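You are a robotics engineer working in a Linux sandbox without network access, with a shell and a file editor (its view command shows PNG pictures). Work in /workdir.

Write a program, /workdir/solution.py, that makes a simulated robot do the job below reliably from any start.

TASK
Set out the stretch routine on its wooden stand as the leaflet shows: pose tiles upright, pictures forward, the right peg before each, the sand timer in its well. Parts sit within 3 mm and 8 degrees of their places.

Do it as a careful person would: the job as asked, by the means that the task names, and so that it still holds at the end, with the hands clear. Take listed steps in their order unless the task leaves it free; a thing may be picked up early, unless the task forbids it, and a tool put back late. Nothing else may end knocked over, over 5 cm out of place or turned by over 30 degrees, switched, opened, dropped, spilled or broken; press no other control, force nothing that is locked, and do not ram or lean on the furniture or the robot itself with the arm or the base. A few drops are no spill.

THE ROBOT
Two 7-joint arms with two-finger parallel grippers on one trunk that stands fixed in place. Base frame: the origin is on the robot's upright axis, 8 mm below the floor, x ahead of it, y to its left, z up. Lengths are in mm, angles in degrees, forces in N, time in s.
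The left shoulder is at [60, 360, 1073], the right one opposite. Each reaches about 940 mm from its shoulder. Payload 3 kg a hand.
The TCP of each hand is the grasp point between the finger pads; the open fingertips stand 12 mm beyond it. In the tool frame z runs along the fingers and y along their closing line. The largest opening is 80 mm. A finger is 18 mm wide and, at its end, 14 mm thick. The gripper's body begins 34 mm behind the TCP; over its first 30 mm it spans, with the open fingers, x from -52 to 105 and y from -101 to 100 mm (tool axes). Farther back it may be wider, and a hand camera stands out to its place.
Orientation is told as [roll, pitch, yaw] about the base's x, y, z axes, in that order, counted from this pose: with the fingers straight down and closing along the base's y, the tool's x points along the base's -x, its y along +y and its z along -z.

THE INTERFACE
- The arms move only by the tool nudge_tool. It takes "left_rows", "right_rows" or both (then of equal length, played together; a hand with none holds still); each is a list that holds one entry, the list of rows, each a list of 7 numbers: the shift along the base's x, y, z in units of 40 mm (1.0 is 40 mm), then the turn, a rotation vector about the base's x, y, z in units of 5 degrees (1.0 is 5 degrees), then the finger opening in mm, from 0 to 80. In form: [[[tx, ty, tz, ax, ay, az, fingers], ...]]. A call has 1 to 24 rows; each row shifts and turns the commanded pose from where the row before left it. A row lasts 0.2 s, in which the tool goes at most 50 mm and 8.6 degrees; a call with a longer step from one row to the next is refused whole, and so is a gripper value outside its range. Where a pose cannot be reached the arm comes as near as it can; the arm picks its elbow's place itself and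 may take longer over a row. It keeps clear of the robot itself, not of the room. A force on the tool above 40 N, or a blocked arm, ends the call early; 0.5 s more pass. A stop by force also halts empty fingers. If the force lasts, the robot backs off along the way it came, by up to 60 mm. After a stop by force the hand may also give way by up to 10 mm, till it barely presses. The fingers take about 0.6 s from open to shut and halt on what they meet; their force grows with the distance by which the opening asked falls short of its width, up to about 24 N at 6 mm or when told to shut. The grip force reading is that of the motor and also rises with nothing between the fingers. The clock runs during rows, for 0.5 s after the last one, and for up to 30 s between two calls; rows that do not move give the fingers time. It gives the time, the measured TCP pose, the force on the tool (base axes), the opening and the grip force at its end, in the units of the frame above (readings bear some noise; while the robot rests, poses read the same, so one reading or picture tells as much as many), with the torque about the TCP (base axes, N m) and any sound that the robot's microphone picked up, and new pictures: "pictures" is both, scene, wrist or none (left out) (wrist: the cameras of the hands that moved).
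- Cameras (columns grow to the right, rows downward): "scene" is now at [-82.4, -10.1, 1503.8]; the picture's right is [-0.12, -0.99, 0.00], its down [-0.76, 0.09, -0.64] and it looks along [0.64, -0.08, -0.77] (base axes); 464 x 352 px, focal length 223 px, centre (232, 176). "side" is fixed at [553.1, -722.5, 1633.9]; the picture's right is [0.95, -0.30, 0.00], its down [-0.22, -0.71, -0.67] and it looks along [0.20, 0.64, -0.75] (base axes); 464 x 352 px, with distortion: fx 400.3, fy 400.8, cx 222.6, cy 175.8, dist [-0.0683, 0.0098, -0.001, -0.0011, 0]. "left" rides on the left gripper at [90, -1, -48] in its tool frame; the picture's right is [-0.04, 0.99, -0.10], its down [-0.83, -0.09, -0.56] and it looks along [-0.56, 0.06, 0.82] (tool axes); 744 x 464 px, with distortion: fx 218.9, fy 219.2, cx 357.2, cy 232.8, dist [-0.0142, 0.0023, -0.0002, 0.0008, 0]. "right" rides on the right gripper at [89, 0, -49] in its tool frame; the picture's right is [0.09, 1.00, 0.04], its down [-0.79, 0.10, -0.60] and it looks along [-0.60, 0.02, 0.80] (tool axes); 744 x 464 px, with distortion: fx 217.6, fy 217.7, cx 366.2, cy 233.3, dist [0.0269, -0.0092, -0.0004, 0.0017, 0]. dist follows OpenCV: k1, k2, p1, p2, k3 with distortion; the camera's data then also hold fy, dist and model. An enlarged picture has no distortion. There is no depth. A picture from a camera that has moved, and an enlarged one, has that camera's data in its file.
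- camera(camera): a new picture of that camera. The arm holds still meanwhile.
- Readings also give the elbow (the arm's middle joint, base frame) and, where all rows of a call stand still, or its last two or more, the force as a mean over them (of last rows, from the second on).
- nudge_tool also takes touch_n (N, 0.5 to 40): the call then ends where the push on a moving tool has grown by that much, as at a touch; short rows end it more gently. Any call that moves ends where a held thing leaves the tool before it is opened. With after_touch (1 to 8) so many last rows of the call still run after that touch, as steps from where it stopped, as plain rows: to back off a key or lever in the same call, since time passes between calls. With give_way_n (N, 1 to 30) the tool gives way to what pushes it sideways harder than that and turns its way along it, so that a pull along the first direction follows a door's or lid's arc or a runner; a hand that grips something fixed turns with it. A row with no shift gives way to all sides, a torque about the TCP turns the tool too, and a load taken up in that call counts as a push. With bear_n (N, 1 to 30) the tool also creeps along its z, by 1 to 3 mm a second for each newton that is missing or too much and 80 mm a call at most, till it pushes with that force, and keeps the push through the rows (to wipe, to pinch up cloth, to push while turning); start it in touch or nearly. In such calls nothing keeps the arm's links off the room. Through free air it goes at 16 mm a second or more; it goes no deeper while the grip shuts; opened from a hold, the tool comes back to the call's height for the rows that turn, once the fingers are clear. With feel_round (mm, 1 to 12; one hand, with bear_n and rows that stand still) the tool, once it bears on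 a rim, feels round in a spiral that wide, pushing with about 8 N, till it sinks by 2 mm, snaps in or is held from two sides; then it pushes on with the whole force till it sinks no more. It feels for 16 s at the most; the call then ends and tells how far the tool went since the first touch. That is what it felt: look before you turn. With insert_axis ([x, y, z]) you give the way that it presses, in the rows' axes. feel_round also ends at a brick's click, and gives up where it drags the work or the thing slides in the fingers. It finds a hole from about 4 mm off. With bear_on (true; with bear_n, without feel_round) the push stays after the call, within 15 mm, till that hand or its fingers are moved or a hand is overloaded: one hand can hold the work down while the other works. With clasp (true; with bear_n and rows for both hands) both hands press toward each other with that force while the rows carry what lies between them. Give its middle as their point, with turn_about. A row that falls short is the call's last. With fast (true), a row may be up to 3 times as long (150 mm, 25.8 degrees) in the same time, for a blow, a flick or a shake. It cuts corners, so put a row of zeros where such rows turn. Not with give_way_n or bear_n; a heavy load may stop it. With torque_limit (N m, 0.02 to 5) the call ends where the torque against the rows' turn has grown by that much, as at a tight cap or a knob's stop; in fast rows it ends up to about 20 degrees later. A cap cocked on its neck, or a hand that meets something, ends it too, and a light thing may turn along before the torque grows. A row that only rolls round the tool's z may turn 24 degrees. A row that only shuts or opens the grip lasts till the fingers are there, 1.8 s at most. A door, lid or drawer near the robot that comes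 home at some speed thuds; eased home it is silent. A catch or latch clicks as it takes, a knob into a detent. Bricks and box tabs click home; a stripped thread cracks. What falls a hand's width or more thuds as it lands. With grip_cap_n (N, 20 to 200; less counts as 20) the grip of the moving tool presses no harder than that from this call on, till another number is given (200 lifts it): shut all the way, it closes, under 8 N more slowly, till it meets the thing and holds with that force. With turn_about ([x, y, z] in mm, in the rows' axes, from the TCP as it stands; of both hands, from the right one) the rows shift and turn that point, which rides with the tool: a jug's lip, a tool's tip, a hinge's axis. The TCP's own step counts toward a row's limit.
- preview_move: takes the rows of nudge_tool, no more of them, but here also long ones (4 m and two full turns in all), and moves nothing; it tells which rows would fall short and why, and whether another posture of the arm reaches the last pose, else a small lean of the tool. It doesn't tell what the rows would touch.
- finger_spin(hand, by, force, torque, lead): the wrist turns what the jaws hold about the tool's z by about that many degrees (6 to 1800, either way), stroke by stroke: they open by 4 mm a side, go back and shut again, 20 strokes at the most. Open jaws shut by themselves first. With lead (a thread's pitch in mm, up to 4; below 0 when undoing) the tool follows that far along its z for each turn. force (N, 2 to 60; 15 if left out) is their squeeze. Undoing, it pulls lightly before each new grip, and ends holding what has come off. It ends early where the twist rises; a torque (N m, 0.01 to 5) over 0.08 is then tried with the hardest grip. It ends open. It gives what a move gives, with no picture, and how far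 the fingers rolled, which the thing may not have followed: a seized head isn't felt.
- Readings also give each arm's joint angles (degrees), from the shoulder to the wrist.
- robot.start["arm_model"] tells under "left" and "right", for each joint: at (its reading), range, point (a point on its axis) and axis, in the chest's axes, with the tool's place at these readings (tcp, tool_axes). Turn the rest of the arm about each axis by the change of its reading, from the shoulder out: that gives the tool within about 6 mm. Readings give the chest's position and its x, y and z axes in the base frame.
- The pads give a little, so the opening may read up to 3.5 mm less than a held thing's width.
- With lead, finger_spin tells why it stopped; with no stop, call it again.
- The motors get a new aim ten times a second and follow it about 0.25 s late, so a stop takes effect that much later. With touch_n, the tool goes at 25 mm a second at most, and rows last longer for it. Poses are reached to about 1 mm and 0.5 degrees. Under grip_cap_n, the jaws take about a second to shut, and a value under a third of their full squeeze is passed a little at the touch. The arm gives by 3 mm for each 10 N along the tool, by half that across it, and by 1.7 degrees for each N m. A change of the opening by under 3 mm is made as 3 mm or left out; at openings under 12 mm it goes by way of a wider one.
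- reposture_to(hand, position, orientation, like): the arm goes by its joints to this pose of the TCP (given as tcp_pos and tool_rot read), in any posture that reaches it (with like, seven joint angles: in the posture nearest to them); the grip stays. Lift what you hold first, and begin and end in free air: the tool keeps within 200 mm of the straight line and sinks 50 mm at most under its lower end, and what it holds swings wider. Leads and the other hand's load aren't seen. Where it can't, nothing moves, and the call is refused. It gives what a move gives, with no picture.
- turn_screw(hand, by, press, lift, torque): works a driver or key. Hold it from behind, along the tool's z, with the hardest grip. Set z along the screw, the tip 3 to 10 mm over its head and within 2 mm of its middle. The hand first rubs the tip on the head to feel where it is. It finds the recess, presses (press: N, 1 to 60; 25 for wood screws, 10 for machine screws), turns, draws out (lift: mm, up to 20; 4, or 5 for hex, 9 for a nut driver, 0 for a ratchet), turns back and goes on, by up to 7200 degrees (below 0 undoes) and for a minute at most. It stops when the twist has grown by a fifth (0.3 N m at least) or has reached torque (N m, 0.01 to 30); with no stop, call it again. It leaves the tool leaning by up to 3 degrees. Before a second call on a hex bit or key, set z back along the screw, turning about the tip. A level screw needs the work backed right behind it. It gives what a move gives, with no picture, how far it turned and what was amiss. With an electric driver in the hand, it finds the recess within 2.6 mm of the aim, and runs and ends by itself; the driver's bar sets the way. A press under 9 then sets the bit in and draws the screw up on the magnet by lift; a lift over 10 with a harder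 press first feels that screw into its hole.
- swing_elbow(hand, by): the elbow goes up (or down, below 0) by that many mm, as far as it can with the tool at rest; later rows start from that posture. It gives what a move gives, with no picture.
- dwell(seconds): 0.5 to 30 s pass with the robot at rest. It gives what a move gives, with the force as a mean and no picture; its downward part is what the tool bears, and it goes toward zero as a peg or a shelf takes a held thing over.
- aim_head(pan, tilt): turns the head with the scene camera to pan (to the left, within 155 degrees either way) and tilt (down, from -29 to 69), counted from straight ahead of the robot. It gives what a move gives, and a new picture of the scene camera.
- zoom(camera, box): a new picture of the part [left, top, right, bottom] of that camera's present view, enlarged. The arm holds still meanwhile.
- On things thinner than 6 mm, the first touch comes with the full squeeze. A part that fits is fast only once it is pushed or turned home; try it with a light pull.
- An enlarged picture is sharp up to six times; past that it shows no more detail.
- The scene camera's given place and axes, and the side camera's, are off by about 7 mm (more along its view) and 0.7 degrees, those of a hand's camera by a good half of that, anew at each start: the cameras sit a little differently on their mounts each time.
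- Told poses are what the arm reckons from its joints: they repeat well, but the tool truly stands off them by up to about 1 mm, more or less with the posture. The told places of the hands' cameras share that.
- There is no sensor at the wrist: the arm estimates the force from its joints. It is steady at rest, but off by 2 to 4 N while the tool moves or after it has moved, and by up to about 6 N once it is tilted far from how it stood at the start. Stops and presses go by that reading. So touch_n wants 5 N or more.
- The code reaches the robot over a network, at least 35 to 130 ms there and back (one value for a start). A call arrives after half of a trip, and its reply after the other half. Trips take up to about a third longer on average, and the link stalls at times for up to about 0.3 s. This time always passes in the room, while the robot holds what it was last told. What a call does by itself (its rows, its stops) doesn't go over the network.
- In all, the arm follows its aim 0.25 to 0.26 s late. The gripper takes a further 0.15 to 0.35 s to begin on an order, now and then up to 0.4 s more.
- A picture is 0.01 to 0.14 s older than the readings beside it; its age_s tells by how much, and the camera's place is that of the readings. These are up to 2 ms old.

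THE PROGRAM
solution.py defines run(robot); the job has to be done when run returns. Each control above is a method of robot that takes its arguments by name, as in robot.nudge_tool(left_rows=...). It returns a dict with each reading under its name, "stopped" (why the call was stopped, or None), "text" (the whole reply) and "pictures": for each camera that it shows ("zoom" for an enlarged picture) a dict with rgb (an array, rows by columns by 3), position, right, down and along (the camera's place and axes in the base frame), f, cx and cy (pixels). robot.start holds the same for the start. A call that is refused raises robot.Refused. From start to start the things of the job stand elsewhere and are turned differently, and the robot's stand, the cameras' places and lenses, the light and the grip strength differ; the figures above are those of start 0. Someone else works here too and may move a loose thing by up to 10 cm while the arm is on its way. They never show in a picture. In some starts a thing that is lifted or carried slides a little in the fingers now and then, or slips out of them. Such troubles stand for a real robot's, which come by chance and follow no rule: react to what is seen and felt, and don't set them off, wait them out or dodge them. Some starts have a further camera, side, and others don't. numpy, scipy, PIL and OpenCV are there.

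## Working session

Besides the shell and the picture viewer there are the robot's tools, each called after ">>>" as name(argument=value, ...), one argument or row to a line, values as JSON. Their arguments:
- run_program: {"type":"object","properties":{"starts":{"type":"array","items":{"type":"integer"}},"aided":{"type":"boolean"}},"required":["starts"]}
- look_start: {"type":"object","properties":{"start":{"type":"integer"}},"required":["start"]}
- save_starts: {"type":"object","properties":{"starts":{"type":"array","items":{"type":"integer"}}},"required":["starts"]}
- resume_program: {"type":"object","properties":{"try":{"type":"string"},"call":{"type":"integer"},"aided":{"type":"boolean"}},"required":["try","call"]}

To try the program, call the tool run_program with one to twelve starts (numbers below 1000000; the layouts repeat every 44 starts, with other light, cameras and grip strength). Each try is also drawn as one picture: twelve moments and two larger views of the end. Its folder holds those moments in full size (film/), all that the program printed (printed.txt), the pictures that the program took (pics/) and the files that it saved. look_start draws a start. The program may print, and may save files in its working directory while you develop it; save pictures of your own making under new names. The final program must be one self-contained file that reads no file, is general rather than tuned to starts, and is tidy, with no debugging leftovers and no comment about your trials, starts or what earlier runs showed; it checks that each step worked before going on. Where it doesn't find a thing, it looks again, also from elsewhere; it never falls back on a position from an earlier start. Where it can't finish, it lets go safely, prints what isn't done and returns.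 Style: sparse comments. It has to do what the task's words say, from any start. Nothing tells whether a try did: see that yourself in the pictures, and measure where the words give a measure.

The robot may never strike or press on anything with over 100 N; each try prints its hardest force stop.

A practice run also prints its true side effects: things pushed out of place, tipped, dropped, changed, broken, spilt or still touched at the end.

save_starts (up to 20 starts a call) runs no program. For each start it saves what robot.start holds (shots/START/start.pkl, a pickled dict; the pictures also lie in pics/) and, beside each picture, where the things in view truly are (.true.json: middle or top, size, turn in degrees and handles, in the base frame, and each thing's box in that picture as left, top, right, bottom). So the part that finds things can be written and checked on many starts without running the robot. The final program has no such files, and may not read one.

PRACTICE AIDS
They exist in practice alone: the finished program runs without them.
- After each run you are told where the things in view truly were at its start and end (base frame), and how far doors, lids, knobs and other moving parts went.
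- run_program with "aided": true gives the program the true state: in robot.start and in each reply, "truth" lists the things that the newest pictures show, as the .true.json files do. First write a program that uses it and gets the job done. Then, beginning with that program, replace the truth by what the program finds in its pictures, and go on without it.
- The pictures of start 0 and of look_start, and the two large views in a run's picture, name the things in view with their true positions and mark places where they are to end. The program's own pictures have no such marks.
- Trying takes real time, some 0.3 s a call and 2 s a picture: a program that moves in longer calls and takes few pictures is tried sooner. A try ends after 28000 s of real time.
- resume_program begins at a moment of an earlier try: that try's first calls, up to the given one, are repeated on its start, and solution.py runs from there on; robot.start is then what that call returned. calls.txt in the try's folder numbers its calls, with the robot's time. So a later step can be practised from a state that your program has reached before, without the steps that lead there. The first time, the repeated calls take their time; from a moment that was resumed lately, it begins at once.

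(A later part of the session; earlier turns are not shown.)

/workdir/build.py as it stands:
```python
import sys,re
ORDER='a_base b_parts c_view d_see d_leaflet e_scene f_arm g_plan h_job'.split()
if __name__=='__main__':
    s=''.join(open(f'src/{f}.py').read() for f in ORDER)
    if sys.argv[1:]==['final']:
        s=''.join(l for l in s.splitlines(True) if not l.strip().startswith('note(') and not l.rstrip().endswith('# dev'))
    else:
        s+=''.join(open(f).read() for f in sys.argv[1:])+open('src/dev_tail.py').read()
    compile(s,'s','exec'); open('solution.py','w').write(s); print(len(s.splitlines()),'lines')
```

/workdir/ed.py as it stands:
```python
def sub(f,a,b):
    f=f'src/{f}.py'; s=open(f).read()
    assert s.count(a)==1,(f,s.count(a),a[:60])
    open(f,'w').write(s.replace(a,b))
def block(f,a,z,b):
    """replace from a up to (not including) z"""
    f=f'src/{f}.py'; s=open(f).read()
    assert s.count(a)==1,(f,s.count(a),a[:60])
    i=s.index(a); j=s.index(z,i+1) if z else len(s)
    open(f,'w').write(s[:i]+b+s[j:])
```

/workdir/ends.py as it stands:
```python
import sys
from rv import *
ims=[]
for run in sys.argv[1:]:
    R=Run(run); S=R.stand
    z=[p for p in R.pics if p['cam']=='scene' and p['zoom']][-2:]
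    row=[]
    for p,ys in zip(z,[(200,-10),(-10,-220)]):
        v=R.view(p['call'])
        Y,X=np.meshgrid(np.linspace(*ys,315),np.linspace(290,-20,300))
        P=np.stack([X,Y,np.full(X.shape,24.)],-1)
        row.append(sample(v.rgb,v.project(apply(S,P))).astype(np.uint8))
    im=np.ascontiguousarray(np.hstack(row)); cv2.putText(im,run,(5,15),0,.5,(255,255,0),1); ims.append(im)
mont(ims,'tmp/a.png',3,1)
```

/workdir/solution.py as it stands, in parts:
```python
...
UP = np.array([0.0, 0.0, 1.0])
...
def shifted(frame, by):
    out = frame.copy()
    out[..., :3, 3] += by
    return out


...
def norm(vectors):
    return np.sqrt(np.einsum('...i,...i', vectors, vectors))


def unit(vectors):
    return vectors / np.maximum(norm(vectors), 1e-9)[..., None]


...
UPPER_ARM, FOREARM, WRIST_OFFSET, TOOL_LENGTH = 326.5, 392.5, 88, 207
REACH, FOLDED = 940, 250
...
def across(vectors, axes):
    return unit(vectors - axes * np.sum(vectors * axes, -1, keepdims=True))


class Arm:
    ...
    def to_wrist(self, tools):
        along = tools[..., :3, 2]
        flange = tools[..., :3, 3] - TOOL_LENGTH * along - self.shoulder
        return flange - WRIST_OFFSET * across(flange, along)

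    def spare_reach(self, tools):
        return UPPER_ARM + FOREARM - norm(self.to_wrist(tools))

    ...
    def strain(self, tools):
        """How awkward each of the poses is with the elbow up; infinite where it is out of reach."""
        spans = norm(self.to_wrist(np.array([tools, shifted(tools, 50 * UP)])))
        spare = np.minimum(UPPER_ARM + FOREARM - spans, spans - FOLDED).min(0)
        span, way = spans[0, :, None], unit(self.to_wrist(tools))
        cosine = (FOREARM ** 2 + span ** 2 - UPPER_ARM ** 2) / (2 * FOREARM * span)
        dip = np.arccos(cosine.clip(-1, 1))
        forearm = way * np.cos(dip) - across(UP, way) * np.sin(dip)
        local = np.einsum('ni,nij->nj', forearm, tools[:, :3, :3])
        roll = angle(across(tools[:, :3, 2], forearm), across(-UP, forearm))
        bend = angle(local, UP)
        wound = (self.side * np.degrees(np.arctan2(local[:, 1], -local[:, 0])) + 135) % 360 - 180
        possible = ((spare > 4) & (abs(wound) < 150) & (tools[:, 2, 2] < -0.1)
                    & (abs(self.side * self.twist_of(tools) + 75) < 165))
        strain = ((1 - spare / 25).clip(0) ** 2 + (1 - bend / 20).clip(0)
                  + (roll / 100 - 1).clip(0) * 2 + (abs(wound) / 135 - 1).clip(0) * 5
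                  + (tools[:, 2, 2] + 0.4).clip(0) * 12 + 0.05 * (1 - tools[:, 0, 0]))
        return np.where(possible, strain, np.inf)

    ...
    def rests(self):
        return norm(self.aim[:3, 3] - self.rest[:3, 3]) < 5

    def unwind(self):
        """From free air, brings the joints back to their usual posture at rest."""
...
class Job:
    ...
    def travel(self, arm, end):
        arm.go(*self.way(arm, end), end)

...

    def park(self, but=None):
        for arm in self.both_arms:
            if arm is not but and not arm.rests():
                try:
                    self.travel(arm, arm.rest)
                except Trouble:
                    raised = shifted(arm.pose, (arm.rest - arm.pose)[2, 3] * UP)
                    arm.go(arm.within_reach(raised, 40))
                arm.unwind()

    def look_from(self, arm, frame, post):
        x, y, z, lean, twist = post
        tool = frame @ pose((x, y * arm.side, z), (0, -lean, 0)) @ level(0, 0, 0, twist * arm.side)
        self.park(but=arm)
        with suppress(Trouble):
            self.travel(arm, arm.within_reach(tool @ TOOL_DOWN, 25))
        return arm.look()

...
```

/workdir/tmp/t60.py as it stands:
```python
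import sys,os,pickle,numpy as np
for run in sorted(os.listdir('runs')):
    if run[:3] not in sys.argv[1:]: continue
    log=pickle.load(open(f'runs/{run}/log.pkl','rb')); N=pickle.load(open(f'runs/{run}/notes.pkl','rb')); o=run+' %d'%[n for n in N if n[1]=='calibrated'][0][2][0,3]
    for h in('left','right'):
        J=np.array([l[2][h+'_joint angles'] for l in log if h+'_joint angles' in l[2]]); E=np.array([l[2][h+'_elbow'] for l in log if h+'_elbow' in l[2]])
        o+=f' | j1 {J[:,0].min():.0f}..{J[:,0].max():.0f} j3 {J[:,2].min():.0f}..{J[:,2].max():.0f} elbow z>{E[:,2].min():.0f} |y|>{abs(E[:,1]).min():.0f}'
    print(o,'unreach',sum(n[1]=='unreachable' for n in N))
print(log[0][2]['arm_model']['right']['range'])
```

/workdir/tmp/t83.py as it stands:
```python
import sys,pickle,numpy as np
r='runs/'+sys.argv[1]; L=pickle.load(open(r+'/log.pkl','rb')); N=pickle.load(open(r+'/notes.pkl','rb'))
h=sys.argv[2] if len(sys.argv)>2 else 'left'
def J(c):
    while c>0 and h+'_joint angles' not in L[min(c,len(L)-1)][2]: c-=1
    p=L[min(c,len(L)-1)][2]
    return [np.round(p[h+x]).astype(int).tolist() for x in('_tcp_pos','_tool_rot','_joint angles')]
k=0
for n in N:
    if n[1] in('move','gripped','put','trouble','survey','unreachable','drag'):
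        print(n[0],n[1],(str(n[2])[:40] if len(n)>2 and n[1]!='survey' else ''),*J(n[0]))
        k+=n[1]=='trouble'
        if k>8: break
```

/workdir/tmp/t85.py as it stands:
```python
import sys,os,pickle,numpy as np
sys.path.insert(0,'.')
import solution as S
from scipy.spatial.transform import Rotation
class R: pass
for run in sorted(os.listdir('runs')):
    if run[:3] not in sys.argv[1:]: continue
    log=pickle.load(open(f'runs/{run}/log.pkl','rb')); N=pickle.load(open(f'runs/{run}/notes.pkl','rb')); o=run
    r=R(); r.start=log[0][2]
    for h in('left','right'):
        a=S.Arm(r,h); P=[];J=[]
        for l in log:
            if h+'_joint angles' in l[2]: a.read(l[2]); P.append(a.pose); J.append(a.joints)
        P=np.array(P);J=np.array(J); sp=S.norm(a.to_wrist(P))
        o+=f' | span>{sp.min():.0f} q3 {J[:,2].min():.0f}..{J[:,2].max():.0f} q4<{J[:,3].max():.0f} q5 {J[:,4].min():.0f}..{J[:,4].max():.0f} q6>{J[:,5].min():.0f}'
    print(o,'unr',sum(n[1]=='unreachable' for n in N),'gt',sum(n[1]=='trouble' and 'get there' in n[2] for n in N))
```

```bash
cd /workdir && python tmp/t60.py 024 025 | cut -c1-150 | head -30; cat ed.py; grep -n "spare_reach\|within_reach\|FOLDED" src/*.py
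```

```text
024_start160 705 | j1 -144..35 j3 -26..133 elbow z>1133 |y|>181 | j1 -41..52 j3 -30..42 elbow z>1154 |y|>147 unreach 0
024_start180 755 | j1 -32..43 j3 -34..38 elbow z>1157 |y|>155 | j1 -35..44 j3 -20..30 elbow z>1139 |y|>134 unreach 0
024_start181 753 | j1 -25..45 j3 -30..37 elbow z>1142 |y|>160 | j1 -48..78 j3 -75..41 elbow z>1075 |y|>68 unreach 0
024_start182 786 | j1 -37..73 j3 -47..33 elbow z>1140 |y|>82 | j1 -38..39 j3 -32..33 elbow z>1132 |y|>183 unreach 0
024_start183 759 | j1 -60..152 j3 -128..54 elbow z>1108 |y|>142 | j1 -47..41 j3 -38..39 elbow z>1093 |y|>185 unreach 0
024_start184 820 | j1 -34..48 j3 -33..34 elbow z>1068 |y|>156 | j1 -45..72 j3 -78..34 elbow z>1067 |y|>100 unreach 0
024_start185 647 | j1 -143..69 j3 -39..132 elbow z>1164 |y|>107 | j1 -31..118 j3 -145..47 elbow z>1149 |y|>50 unreach 0
024_start186 679 | j1 -43..69 j3 -44..46 elbow z>1178 |y|>87 | j1 -37..43 j3 -30..45 elbow z>1142 |y|>177 unreach 0
024_start187 726 | j1 -47..66 j3 -41..39 elbow z>1145 |y|>141 | j1 -49..49 j3 -42..37 elbow z>1110 |y|>156 unreach 0
024_start188 805 | j1 -42..34 j3 -24..34 elbow z>1118 |y|>180 | j1 -50..44 j3 -32..33 elbow z>1100 |y|>144 unreach 0
024_start189 799 | j1 -59..55 j3 -23..57 elbow z>1090 |y|>132 | j1 -45..37 j3 -40..36 elbow z>1128 |y|>202 unreach 0
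024_start190 675 | j1 -28..58 j3 -37..45 elbow z>1166 |y|>135 | j1 -139..61 j3 -35..130 elbow z>1103 |y|>124 unreach 0
025_start176 717 | j1 -144..77 j3 -52..133 elbow z>1132 |y|>95 | j1 -37..56 j3 -28..47 elbow z>1144 |y|>126 unreach 0
025_start177 668 | j1 -34..55 j3 -36..48 elbow z>1176 |y|>140 | j1 -42..82 j3 -45..44 elbow z>1148 |y|>125 unreach 0
025_start191 739 | j1 -39..82 j3 -81..35 elbow z>1083 |y|>60 | j1 -48..65 j3 -36..39 elbow z>1132 |y|>103 unreach 0
025_start192 665 | j1 -43..39 j3 -25..42 elbow z>1187 |y|>166 | j1 -143..34 j3 -23..132 elbow z>1137 |y|>175 unreach 0
025_start193 720 | j1 -23..57 j3 -50..40 elbow z>1107 |y|>138 | j1 -24..89 j3 -52..38 elbow z>1112 |y|>48 unreach 0
025_start194 823 | j1 -54..75 j3 -53..36 elbow z>1086 |y|>77 | j1 -34..53 j3 -44..35 elbow z>1088 |y|>144 unreach 0
025_start195 659 | j1 -26..51 j3 -35..42 elbow z>1155 |y|>128 | j1 -28..54 j3 -30..43 elbow z>1130 |y|>130 unreach 0
025_start196 653 | j1 -38..54 j3 -30..47 elbow z>1119 |y|>120 | j1 -34..55 j3 -36..36 elbow z>1138 |y|>126 unreach 0
025_start197 707 | j1 -30..48 j3 -32..41 elbow z>1150 |y|>161 | j1 -25..48 j3 -26..43 elbow z>1134 |y|>157 unreach 0
025_start198 668 | j1 -20..69 j3 -36..46 elbow z>1153 |y|>122 | j1 -36..47 j3 -29..45 elbow z>1118 |y|>143 unreach 0
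025_start199 758 | j1 -27..38 j3 -29..34 elbow z>1143 |y|>200 | j1 -36..74 j3 -60..36 elbow z>1132 |y|>81 unreach 0
025_start200 764 | j1 -27..50 j3 -29..36 elbow z>1133 |y|>148 | j1 -40..48 j3 -41..35 elbow z>1125 |y|>154 unreach 0
[[-164.0, 164.0], [-99.0, 99.0], [-164.0, 164.0], [6.0, 174.0], [-164.0, 164.0], [-33.0, 179.0], [-209.0, 119.0]]
def sub(f,a,b):
    f=f'src/{f}.py'; s=open(f).read()
    assert s.count(a)==1,(f,s.count(a),a[:60])
    open(f,'w').write(s.replace(a,b))
def block(f,a,z,b):
    """replace from a up to (not including) z"""
    f=f'src/{f}.py'; s=open(f).read()
    assert s.count(a)==1,(f,s.count(a),a[:60])
    i=s.index(a); j=s.index(z,i+1) if z else len(s)
    open(f,'w').write(s[:i]+b+s[j:])
src/f_arm.py:7:REACH, FOLDED = 940, 250
src/f_arm.py:56:    def spare_reach(self, tools):
src/f_arm.py:59:    def within_reach(self, tool, spare):
src/f_arm.py:60:        while self.spare_reach(tool) < spare:
src/f_arm.py:62:        while norm(self.to_wrist(tool)) < FOLDED + spare:
src/f_arm.py:69:        spare = np.minimum(UPPER_ARM + FOREARM - spans, spans - FOLDED).min(0)
src/h_job.py:44:                first, last = (arm.within_reach(shifted(tool, max(height - tool[2, 3], 0) * UP), 3)
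src/h_job.py:83:        beyond = (10 - arm.spare_reach(legs[:, 1:, 0])).clip(0)
src/h_job.py:103:                    arm.go(arm.within_reach(raised, 40))
src/h_job.py:111:            self.travel(arm, arm.within_reach(tool @ TOOL_DOWN, 25))
```

```bash
cd /workdir && cp -r src tmp/src_bak9 && python - <<'E'
from ed import *
sub('f_arm','REACH, FOLDED = 940, 250','REACH, FOLDED = 940, 275')
block('f_arm','    def spare_reach(self, tools):','        cosine = (FOREARM','''    def spare_reach(self, tools):
        """How far the arm is from being quite stretched out or quite folded."""
        span = norm(self.to_wrist(tools))
        return np.minimum(UPPER_ARM + FOREARM - span, span - FOLDED)

    def within_reach(self, tool, spare):
        while self.spare_reach(tool) < spare:
            outward = across(tool[:3, 3] - self.shoulder, UP)
            tool = shifted(tool, outward if norm(self.to_wrist(tool)) < FOREARM else -outward)
        return tool

    def strain(self, tools):
        """How awkward each of the poses is with the elbow up; infinite where it is out of reach."""
        spare = np.minimum(self.spare_reach(tools), self.spare_reach(shifted(tools, 50 * UP)))
        span, way = norm(self.to_wrist(tools))[:, None], unit(self.to_wrist(tools))
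''')
sub('f_arm','(roll / 100 - 1).clip(0) * 2 + (abs','(roll / 20 - 5).clip(0) ** 2 + (abs')
block('h_job','    def park(self, but=None):','    def look_from','''    def park(self, but=None):
        """Brings the arms to rest; the one that is to work next, only if its wrist has flipped."""
        for arm in self.both_arms:
            flipped = abs(arm.joints[4]) > 125
            if (flipped or arm is not but) and not arm.rests():
                for retry in range(6):
                    raised = arm.within_reach(shifted(arm.aim, (arm.rest - arm.aim)[2, 3] * UP), 40)
                    with suppress(Trouble):
                        self.travel(arm, raised if flipped or retry else arm.rest)
                        break
                arm.unwind()

''')
E
python build.py && awk 'length>100' solution.py | grep -v "note(" ; grep -n "def stopovers" -A32 src/e_scene.py
```

```text
2016 lines
        d['pictures'] = {c: {k: v for k, v in p.items() if k != 'rgb'} for c, p in (r.get('pictures') or {}).items()}
        print('real', round(time.time() - t0), 'in calls', round(sum(l[3] for l in log)), 'cpu', round(time.process_time()))
64:    def stopovers(self, part, choice=2):
65-        """The seats where a part can be put down to grip it anew: none, the sockets, or all."""
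66-        kind, seats = part.kind, []
67-        if choice > 0:
68-            seats += [replace(seat, yaw=yaw) for seat in self.sockets[kind]
69-                      for yaw in ((0, 180) if kind is TILE else (0,))]
70-        if choice > 1:
71-            tops = [(self.mat, (-51, y, 0)) for y in (-120, -40, 40, 120)]
72-            tops += [(rack, (x, 0, 12)) for rack in self.racks for x in (-62, 0)]
73-            tops += [(self.stand, (86, -150, 52))]
74-            seats += [Seat(kind, fixture, rim, 0, yaw, rest)
75-                      for fixture, rim in tops for rest in kind.steady
76-                      for yaw in range(0, 360, 45 if rest in (1, 2) else 90)]
77-        return [seat for seat in seats if self.is_free(seat, part)]
78-
79-    def spots(self):
80-        """Points all over the tops of the fixtures and of the table round them."""
81-        spots = apply(self.mat.pose, grid(np.arange(-230, 260, 3), np.arange(-420, 420, 3), [-60]))
82-        for fixture in self.fixtures:
83-            for middle, half in fixture.boxes:
84-                over = (abs(apply(inverse(middle), spots)) < half)[:, :2].all(1)
85-                spots[over, 2] = spots[over, 2].clip(middle[2, 3] + half[2])
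86-        return spots
87-
88-    def move(self, fixture, new):
89-        """Notes a fixture's new pose; the parts in its sockets go along."""
90-        for part in self.parts:
91-            if (seat := self.socket_of(part)) and seat.fixture is fixture:
92-                part.pose = new @ inverse(fixture.pose) @ part.pose
93-        fixture.pose = new
94-
95-    def learn_tint(self, views):
96-        """Measures by how much the hues of all the tiles differ from the usual ones."""
```

>>> run_program(
  starts=[164,32,185],
)

```text
start 164: the program ran to its end; ended at 1187 s after 704 calls; force stops 0; side effects: none; picture: runs/032_start164/film.png
truly, at the start (base frame, mm): cobra pose tile middle [397.0, 752.0, 839.0], turned 137.0 degrees; left twist pose tile middle [355.0, 706.0, 839.0], turned 137.0 degrees; right twist pose tile middle [681.0, 317.0, 839.0], turned -43.0 degrees; half plank pose tile middle [439.0, 797.0, 839.0], turned -43.0 degrees; child pose tile middle [766.0, 408.0, 839.0], turned 137.0 degrees; down dog pose tile middle [723.0, 363.0, 839.0], turned -41.0 degrees; tall kneeling pose tile middle [313.0, 661.0, 839.0], turned -42.0 degrees; side bend pose tile middle [808.0, 453.0, 839.0], turned -43.0 degrees; breath peg middle [426.0, 591.0, 806.0], turned -44.0 degrees; breath peg middle [473.0, 495.0, 821.0], turned -43.0 degrees; breath peg middle [566.0, 409.0, 821.0], turned 123.0 degrees; breath peg middle [385.0, 601.0, 821.0], turned 89.0 degrees; breath peg middle [535.0, 437.0, 821.0], turned -43.0 degrees; breath peg middle [651.0, 379.0, 817.0], turned -72.0 degrees; breath peg middle [481.0, 538.0, 806.0], turned 139.0 degrees; breath peg middle [504.0, 466.0, 821.0], turned -43.0 degrees
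truly, at the end (base frame, mm): cobra pose tile middle [523.0, 731.0, 872.0], turned -43.0 degrees; left twist pose tile middle [578.0, 680.0, 872.0], turned -44.0 degrees; right twist pose tile middle [632.0, 630.0, 872.0], turned -44.0 degrees; half plank pose tile middle [685.0, 579.0, 872.0], turned -43.0 degrees; child pose tile middle [480.0, 684.0, 844.0], turned -43.0 degrees; down dog pose tile middle [534.0, 634.0, 844.0], turned -43.0 degrees; tall kneeling pose tile middle [588.0, 583.0, 844.0], turned -44.0 degrees; side bend pose tile middle [642.0, 533.0, 844.0], turned -43.0 degrees; breath peg middle [621.0, 509.0, 827.0], turned -13.0 degrees; breath peg middle [610.0, 606.0, 855.0], turned 62.0 degrees; breath peg middle [556.0, 657.0, 855.0], turned 122.0 degrees; breath peg middle [458.0, 660.0, 827.0], turned 62.0 degrees; breath peg middle [664.0, 556.0, 855.0], turned -42.0 degrees; breath peg middle [513.0, 610.0, 827.0], turned -65.0 degrees; breath peg middle [566.0, 559.0, 827.0], turned 32.0 degrees; breath peg middle [502.0, 707.0, 855.0], turned -74.0 degrees
the black peg does not seem to be where it was
the white peg does not seem to be where it was
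real 1904 in calls 1625 cpu 249

start 32: the program ran to its end; ended at 1169 s after 691 calls; force stops 0; side effects: none; picture: runs/032_start32/film.png
truly, at the start (base frame, mm): cobra pose tile middle [397.0, 752.0, 843.0], turned 137.0 degrees; left twist pose tile middle [355.0, 706.0, 843.0], turned 137.0 degrees; right twist pose tile middle [681.0, 317.0, 843.0], turned -43.0 degrees; half plank pose tile middle [440.0, 797.0, 843.0], turned -43.0 degrees; child pose tile middle [766.0, 408.0, 843.0], turned 137.0 degrees; down dog pose tile middle [724.0, 362.0, 843.0], turned -41.0 degrees; tall kneeling pose tile middle [313.0, 661.0, 843.0], turned -42.0 degrees; side bend pose tile middle [808.0, 453.0, 843.0], turned -43.0 degrees; breath peg middle [426.0, 591.0, 811.0], turned -44.0 degrees; breath peg middle [473.0, 495.0, 825.0], turned -43.0 degrees; breath peg middle [566.0, 409.0, 825.0], turned 123.0 degrees; breath peg middle [385.0, 601.0, 825.0], turned 89.0 degrees; breath peg middle [535.0, 437.0, 825.0], turned -43.0 degrees; breath peg middle [652.0, 379.0, 821.0], turned -72.0 degrees; breath peg middle [482.0, 538.0, 811.0], turned 139.0 degrees; breath peg middle [504.0, 466.0, 825.0], turned -43.0 degrees
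truly, at the end (base frame, mm): cobra pose tile middle [524.0, 730.0, 876.0], turned -43.0 degrees; left twist pose tile middle [579.0, 680.0, 876.0], turned -43.0 degrees; right twist pose tile middle [632.0, 629.0, 876.0], turned -43.0 degrees; half plank pose tile middle [687.0, 578.0, 876.0], turned -43.0 degrees; child pose tile middle [480.0, 683.0, 848.0], turned -43.0 degrees; down dog pose tile middle [534.0, 633.0, 848.0], turned -43.0 degrees; tall kneeling pose tile middle [589.0, 583.0, 848.0], turned -43.0 degrees; side bend pose tile middle [643.0, 532.0, 848.0], turned -42.0 degrees; breath peg middle [621.0, 509.0, 831.0], turned -14.0 degrees; breath peg middle [610.0, 606.0, 859.0], turned 64.0 degrees; breath peg middle [556.0, 657.0, 859.0], turned 126.0 degrees; breath peg middle [459.0, 660.0, 831.0], turned 63.0 degrees; breath peg middle [665.0, 555.0, 859.0], turned -48.0 degrees; breath peg middle [513.0, 610.0, 831.0], turned -72.0 degrees; breath peg middle [567.0, 559.0, 831.0], turned -178.0 degrees; breath peg middle [503.0, 707.0, 859.0], turned -13.0 degrees
the yellow tile has slipped out of the fingers
the black peg does not seem to be where it was
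real 1993 in calls 1697 cpu 270

start 185: the program ran to its end; ended at 979 s after 590 calls; force stops 0; side effects: none; picture: runs/032_start185/film.png
truly, at the start (base frame, mm): cobra pose tile middle [598.0, -235.0, 846.0], turned -94.0 degrees; left twist pose tile middle [698.0, 263.0, 846.0], turned -94.0 degrees; right twist pose tile middle [722.0, -244.0, 846.0], turned -94.0 degrees; half plank pose tile middle [574.0, 272.0, 846.0], turned -94.0 degrees; child pose tile middle [660.0, -239.0, 846.0], turned -94.0 degrees; down dog pose tile middle [760.0, 259.0, 846.0], turned -94.0 degrees; tall kneeling pose tile middle [636.0, 268.0, 846.0], turned -94.0 degrees; side bend pose tile middle [537.0, -230.0, 846.0], turned -94.0 degrees; breath peg middle [551.0, 127.0, 828.0], turned -94.0 degrees; breath peg middle [545.0, 43.0, 828.0], turned -94.0 degrees; breath peg middle [536.0, -83.0, 828.0], turned -94.0 degrees; breath peg middle [556.0, 211.0, 824.0], turned 163.0 degrees; breath peg middle [539.0, -41.0, 828.0], turned -94.0 degrees; breath peg middle [533.0, -125.0, 828.0], turned -94.0 degrees; breath peg middle [548.0, 85.0, 828.0], turned -94.0 degrees; breath peg middle [579.0, 0.0, 813.0], turned 84.0 degrees
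truly, at the end (base frame, mm): cobra pose tile middle [760.0, 152.0, 879.0], turned -94.0 degrees; left twist pose tile middle [756.0, 78.0, 879.0], turned -94.0 degrees; right twist pose tile middle [750.0, 4.0, 879.0], turned -94.0 degrees; half plank pose tile middle [745.0, -70.0, 879.0], turned -94.0 degrees; child pose tile middle [697.0, 156.0, 851.0], turned -94.0 degrees; down dog pose tile middle [691.0, 83.0, 851.0], turned -94.0 degrees; tall kneeling pose tile middle [686.0, 9.0, 851.0], turned -94.0 degrees; side bend pose tile middle [680.0, -65.0, 851.0], turned -95.0 degrees; breath peg middle [729.0, 154.0, 862.0], turned -94.0 degrees; breath peg middle [718.0, 6.0, 862.0], turned -94.0 degrees; breath peg middle [723.0, 80.0, 862.0], turned -96.0 degrees; breath peg middle [665.0, 158.0, 834.0], turned -169.0 degrees; breath peg middle [712.0, -67.0, 862.0], turned -96.0 degrees; breath peg middle [659.0, 85.0, 834.0], turned -78.0 degrees; breath peg middle [654.0, 11.0, 834.0], turned -93.0 degrees; breath peg middle [649.0, -63.0, 834.0], turned 140.0 degrees
the blue tile has slipped out of the fingers
real 1501 in calls 1329 cpu 140
```

```bash
cd /workdir && python summ.py 032_start164 032_start32 032_start185 | cut -c1-300; OMP_NUM_THREADS=1 python tmp/t85.py 032; python tmp/t83.py 032_start164 | sed -n 38,90p; python ends.py 032_start164 032_start32 032_start185; cat ends2.py
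```

```text
== 032_start164
314 black peg c1.3 l w14 l10 ->stand !320 the black peg does not seem to be where it was [survey 340 missing []]
473 white peg c10.1 l w14 l0 ->stand !480 the white peg does not seem to be where it was [survey 501 missing []]
== 032_start32
99 yellow tile c2.1 l w52 l20 ->stand g(0,52.1) !109 the yellow tile has slipped out of the fingers [survey 128 missing []]
259 red peg c1.2 l w14 l10 ->stand !264 the black peg does not seem to be where it was [survey 281 missing []]
== 032_start185
165 blue tile c2.5 l w52 l30 ->stand g(0,51.7) !179 the blue tile has slipped out of the fingers [survey 200 missing []]
032_start164 | span>288 q3 -120..15 q4<158 q5 -125..72 q6>-33 | span>364 q3 -30..4 q4<147 q5 -20..-2 q6>67 unr 0 gt 0
032_start185 | span>308 q3 -36..47 q4<153 q5 -104..46 q6>0 | span>308 q3 -144..47 q4<152 q5 -94..24 q6>9 unr 0 gt 0
032_start32 | span>298 q3 -156..35 q4<158 q5 -113..78 q6>-33 | span>364 q3 -31..5 q4<147 q5 -20..-2 q6>67 unr 0 gt 0
340 move pink tile [201, 700, 1099] [0, 0, -45] [-21, -44, -39, 145, -27, 74, -88]
349 gripped pink tile [397, 753, 870] [0, 20, 48] [-17, 26, -34, 118, 15, 61, -13]
362 put pink tile [522, 730, 903] [0, 20, -133] [-8, 19, -28, 132, 18, 13, -183]
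365 move black peg [521, 730, 934] [0, 20, -132] [-6, 15, -32, 132, 13, 17, -180]
375 gripped black peg [406, 626, 814] [0, 15, 48] [8, 24, -44, 137, 29, 44, -12]
391 put black peg [728, 514, 866] [0, 15, -88] [9, 40, -22, 97, -1, 44, -95]
393 move black peg [728, 514, 893] [0, 15, -88] [11, 38, -24, 96, -1, 47, -96]
402 gripped black peg [728, 514, 867] [0, -25, 93] [40, 60, -59, 96, 31, 48, 70]
419 put black peg [592, 374, 834] [0, 65, -117] [79, 60, -66, 135, -46, 18, -43]
422 move black peg [592, 374, 865] [0, 65, -117] [82, 56, -70, 137, -47, 19, -46]
431 gripped black peg [594, 380, 834] [0, 38, -133] [60, 39, -61, 138, -54, -3, -68]
446 put black peg [455, 660, 840] [0, 37, -178] [-68, 28, 11, 142, -68, -28, -167]
448 move red peg [455, 661, 871] [0, 37, -178] [-72, 24, 14, 140, -80, -26, -154]
456 gripped red peg [651, 378, 831] [0, 38, -126] [70, 62, -59, 125, 56, 14, -148]
471 put red peg [511, 609, 840] [0, 38, -118] [22, 32, -34, 145, 45, -19, -168]
473 move white peg [511, 609, 871] [0, 37, -118] [34, 30, -45, 146, 49, -13, -171]
480 trouble the white peg does not seem to be where  [485, 543, 840] [0, 0, 49] [57, 52, -76, 138, 71, 54, -21]
501 survey  [201, 699, 1100] [0, 0, -45] [-21, -44, -39, 145, -28, 74, -88]
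501 move white peg [201, 699, 1100] [0, 0, -45] [-21, -44, -39, 145, -28, 74, -88]
509 gripped white peg [540, 522, 813] [0, 0, 66] [-8, 21, -10, 136, 10, 23, 40]
525 put white peg [728, 520, 864] [0, 0, -88] [-20, 38, 8, 94, -6, 48, -98]
527 move white peg [728, 519, 893] [0, 0, -88] [-21, 36, 8, 94, -6, 50, -98]
537 gripped white peg [728, 512, 867] [0, -25, 92] [22, 44, -36, 98, -2, 42, 88]
554 put white peg [592, 374, 835] [1, 65, -117] [54, 35, -41, 131, -81, 43, -25]
556 move white peg [591, 375, 865] [1, 65, -117] [55, 29, -43, 133, -81, 45, -29]
564 gripped white peg [595, 380, 835] [0, 38, -133] [39, 26, -42, 133, -82, 12, -49]
579 put white peg [565, 559, 841] [0, 38, -118] [27, 30, -50, 132, -84, 4, -48]
582 move red peg [566, 559, 872] [0, 38, -118] [26, 23, -49, 135, -78, 9, -59]
591 gripped red peg [435, 601, 813] [0, 0, 46] [2, 17, -31, 146, 26, 20, -5]
608 put red peg [728, 513, 865] [0, 0, -88] [-3, 39, -11, 95, 10, 48, -107]
610 move red peg [728, 513, 893] [0, 0, -88] [-3, 36, -12, 94, 9, 50, -106]
619 gripped red peg [728, 512, 868] [0, -25, 92] [38, 56, -56, 97, 26, 46, 72]
638 put red peg [591, 374, 835] [0, 65, -118] [76, 54, -63, 134, -55, 22, -38]
640 move red peg [590, 375, 864] [0, 65, -118] [78, 50, -67, 136, -56, 24, -41]
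648 gripped red peg [594, 381, 835] [0, 20, -133] [28, 22, -29, 138, -24, 10, -108]
663 put red peg [620, 510, 841] [0, 20, -133] [8, 26, -23, 131, -14, 9, -131]
665 move white sand timer [620, 510, 871] [0, 20, -133] [9, 21, -23, 132, -15, 13, -131]
673 gripped white sand timer [620, 426, 870] [0, 30, -131] [32, 23, -40, 134, -46, 10, -89]
683 put white sand timer [685, 470, 878] [0, 30, -133] [21, 29, -32, 123, -30, 10, -109]
704 survey  [201, 699, 1100] [0, 0, -45] [-21, -44, -39, 145, -27, 74, -88]
import sys,glob,json
from rv import *
from PIL import Image
ims=[]
def view(f):
    p=json.load(open(f[:-4]+'.json')); p['rgb']=np.array(Image.open(f).convert('RGB')); return View(p,Camera(None,'scene'))
for run in sys.argv[1:]:
    z=sorted(glob.glob(f'runs/{run}/pics/*_zoom.png'),key=lambda f:int(f.split('/')[-1].split('_')[0]))
    im=np.ascontiguousarray(np.hstack([np.array(Image.open(f).convert('RGB')) for f in z[-2:]])); cv2.putText(im,run,(5,20),0,.7,(255,255,0),2); ims.append(im)
mont(ims,'tmp/a.png',3,0.7)
```

View /workdir/tmp/a.png

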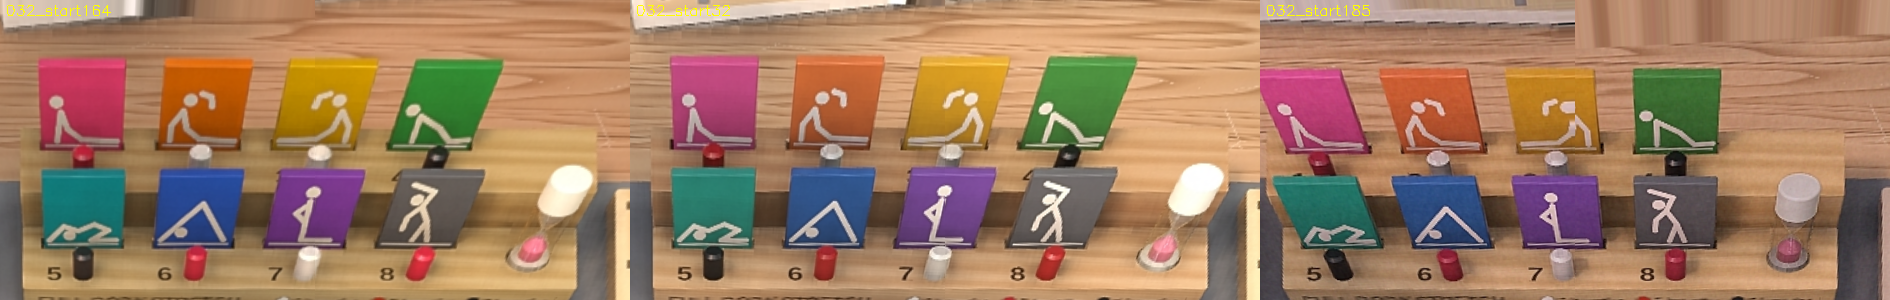

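```bash
cd /workdir && rm -rf tmp/src_bak10 && cp -r src tmp/src_bak10 && python build.py final && python tmp/lint.py; awk 'length>100' solution.py; grep -n "note(\|# dev\|pickle\|open(" solution.py; cp solution.py tmp/solution_033.py; python -c "import solution"; wc -l solution.py
```

```text
1946 lines
unused var plan {'goals'}
never read {'_', 'depth', 'drag'} undefined set()
attrs never read set()
1946 solution.py
```

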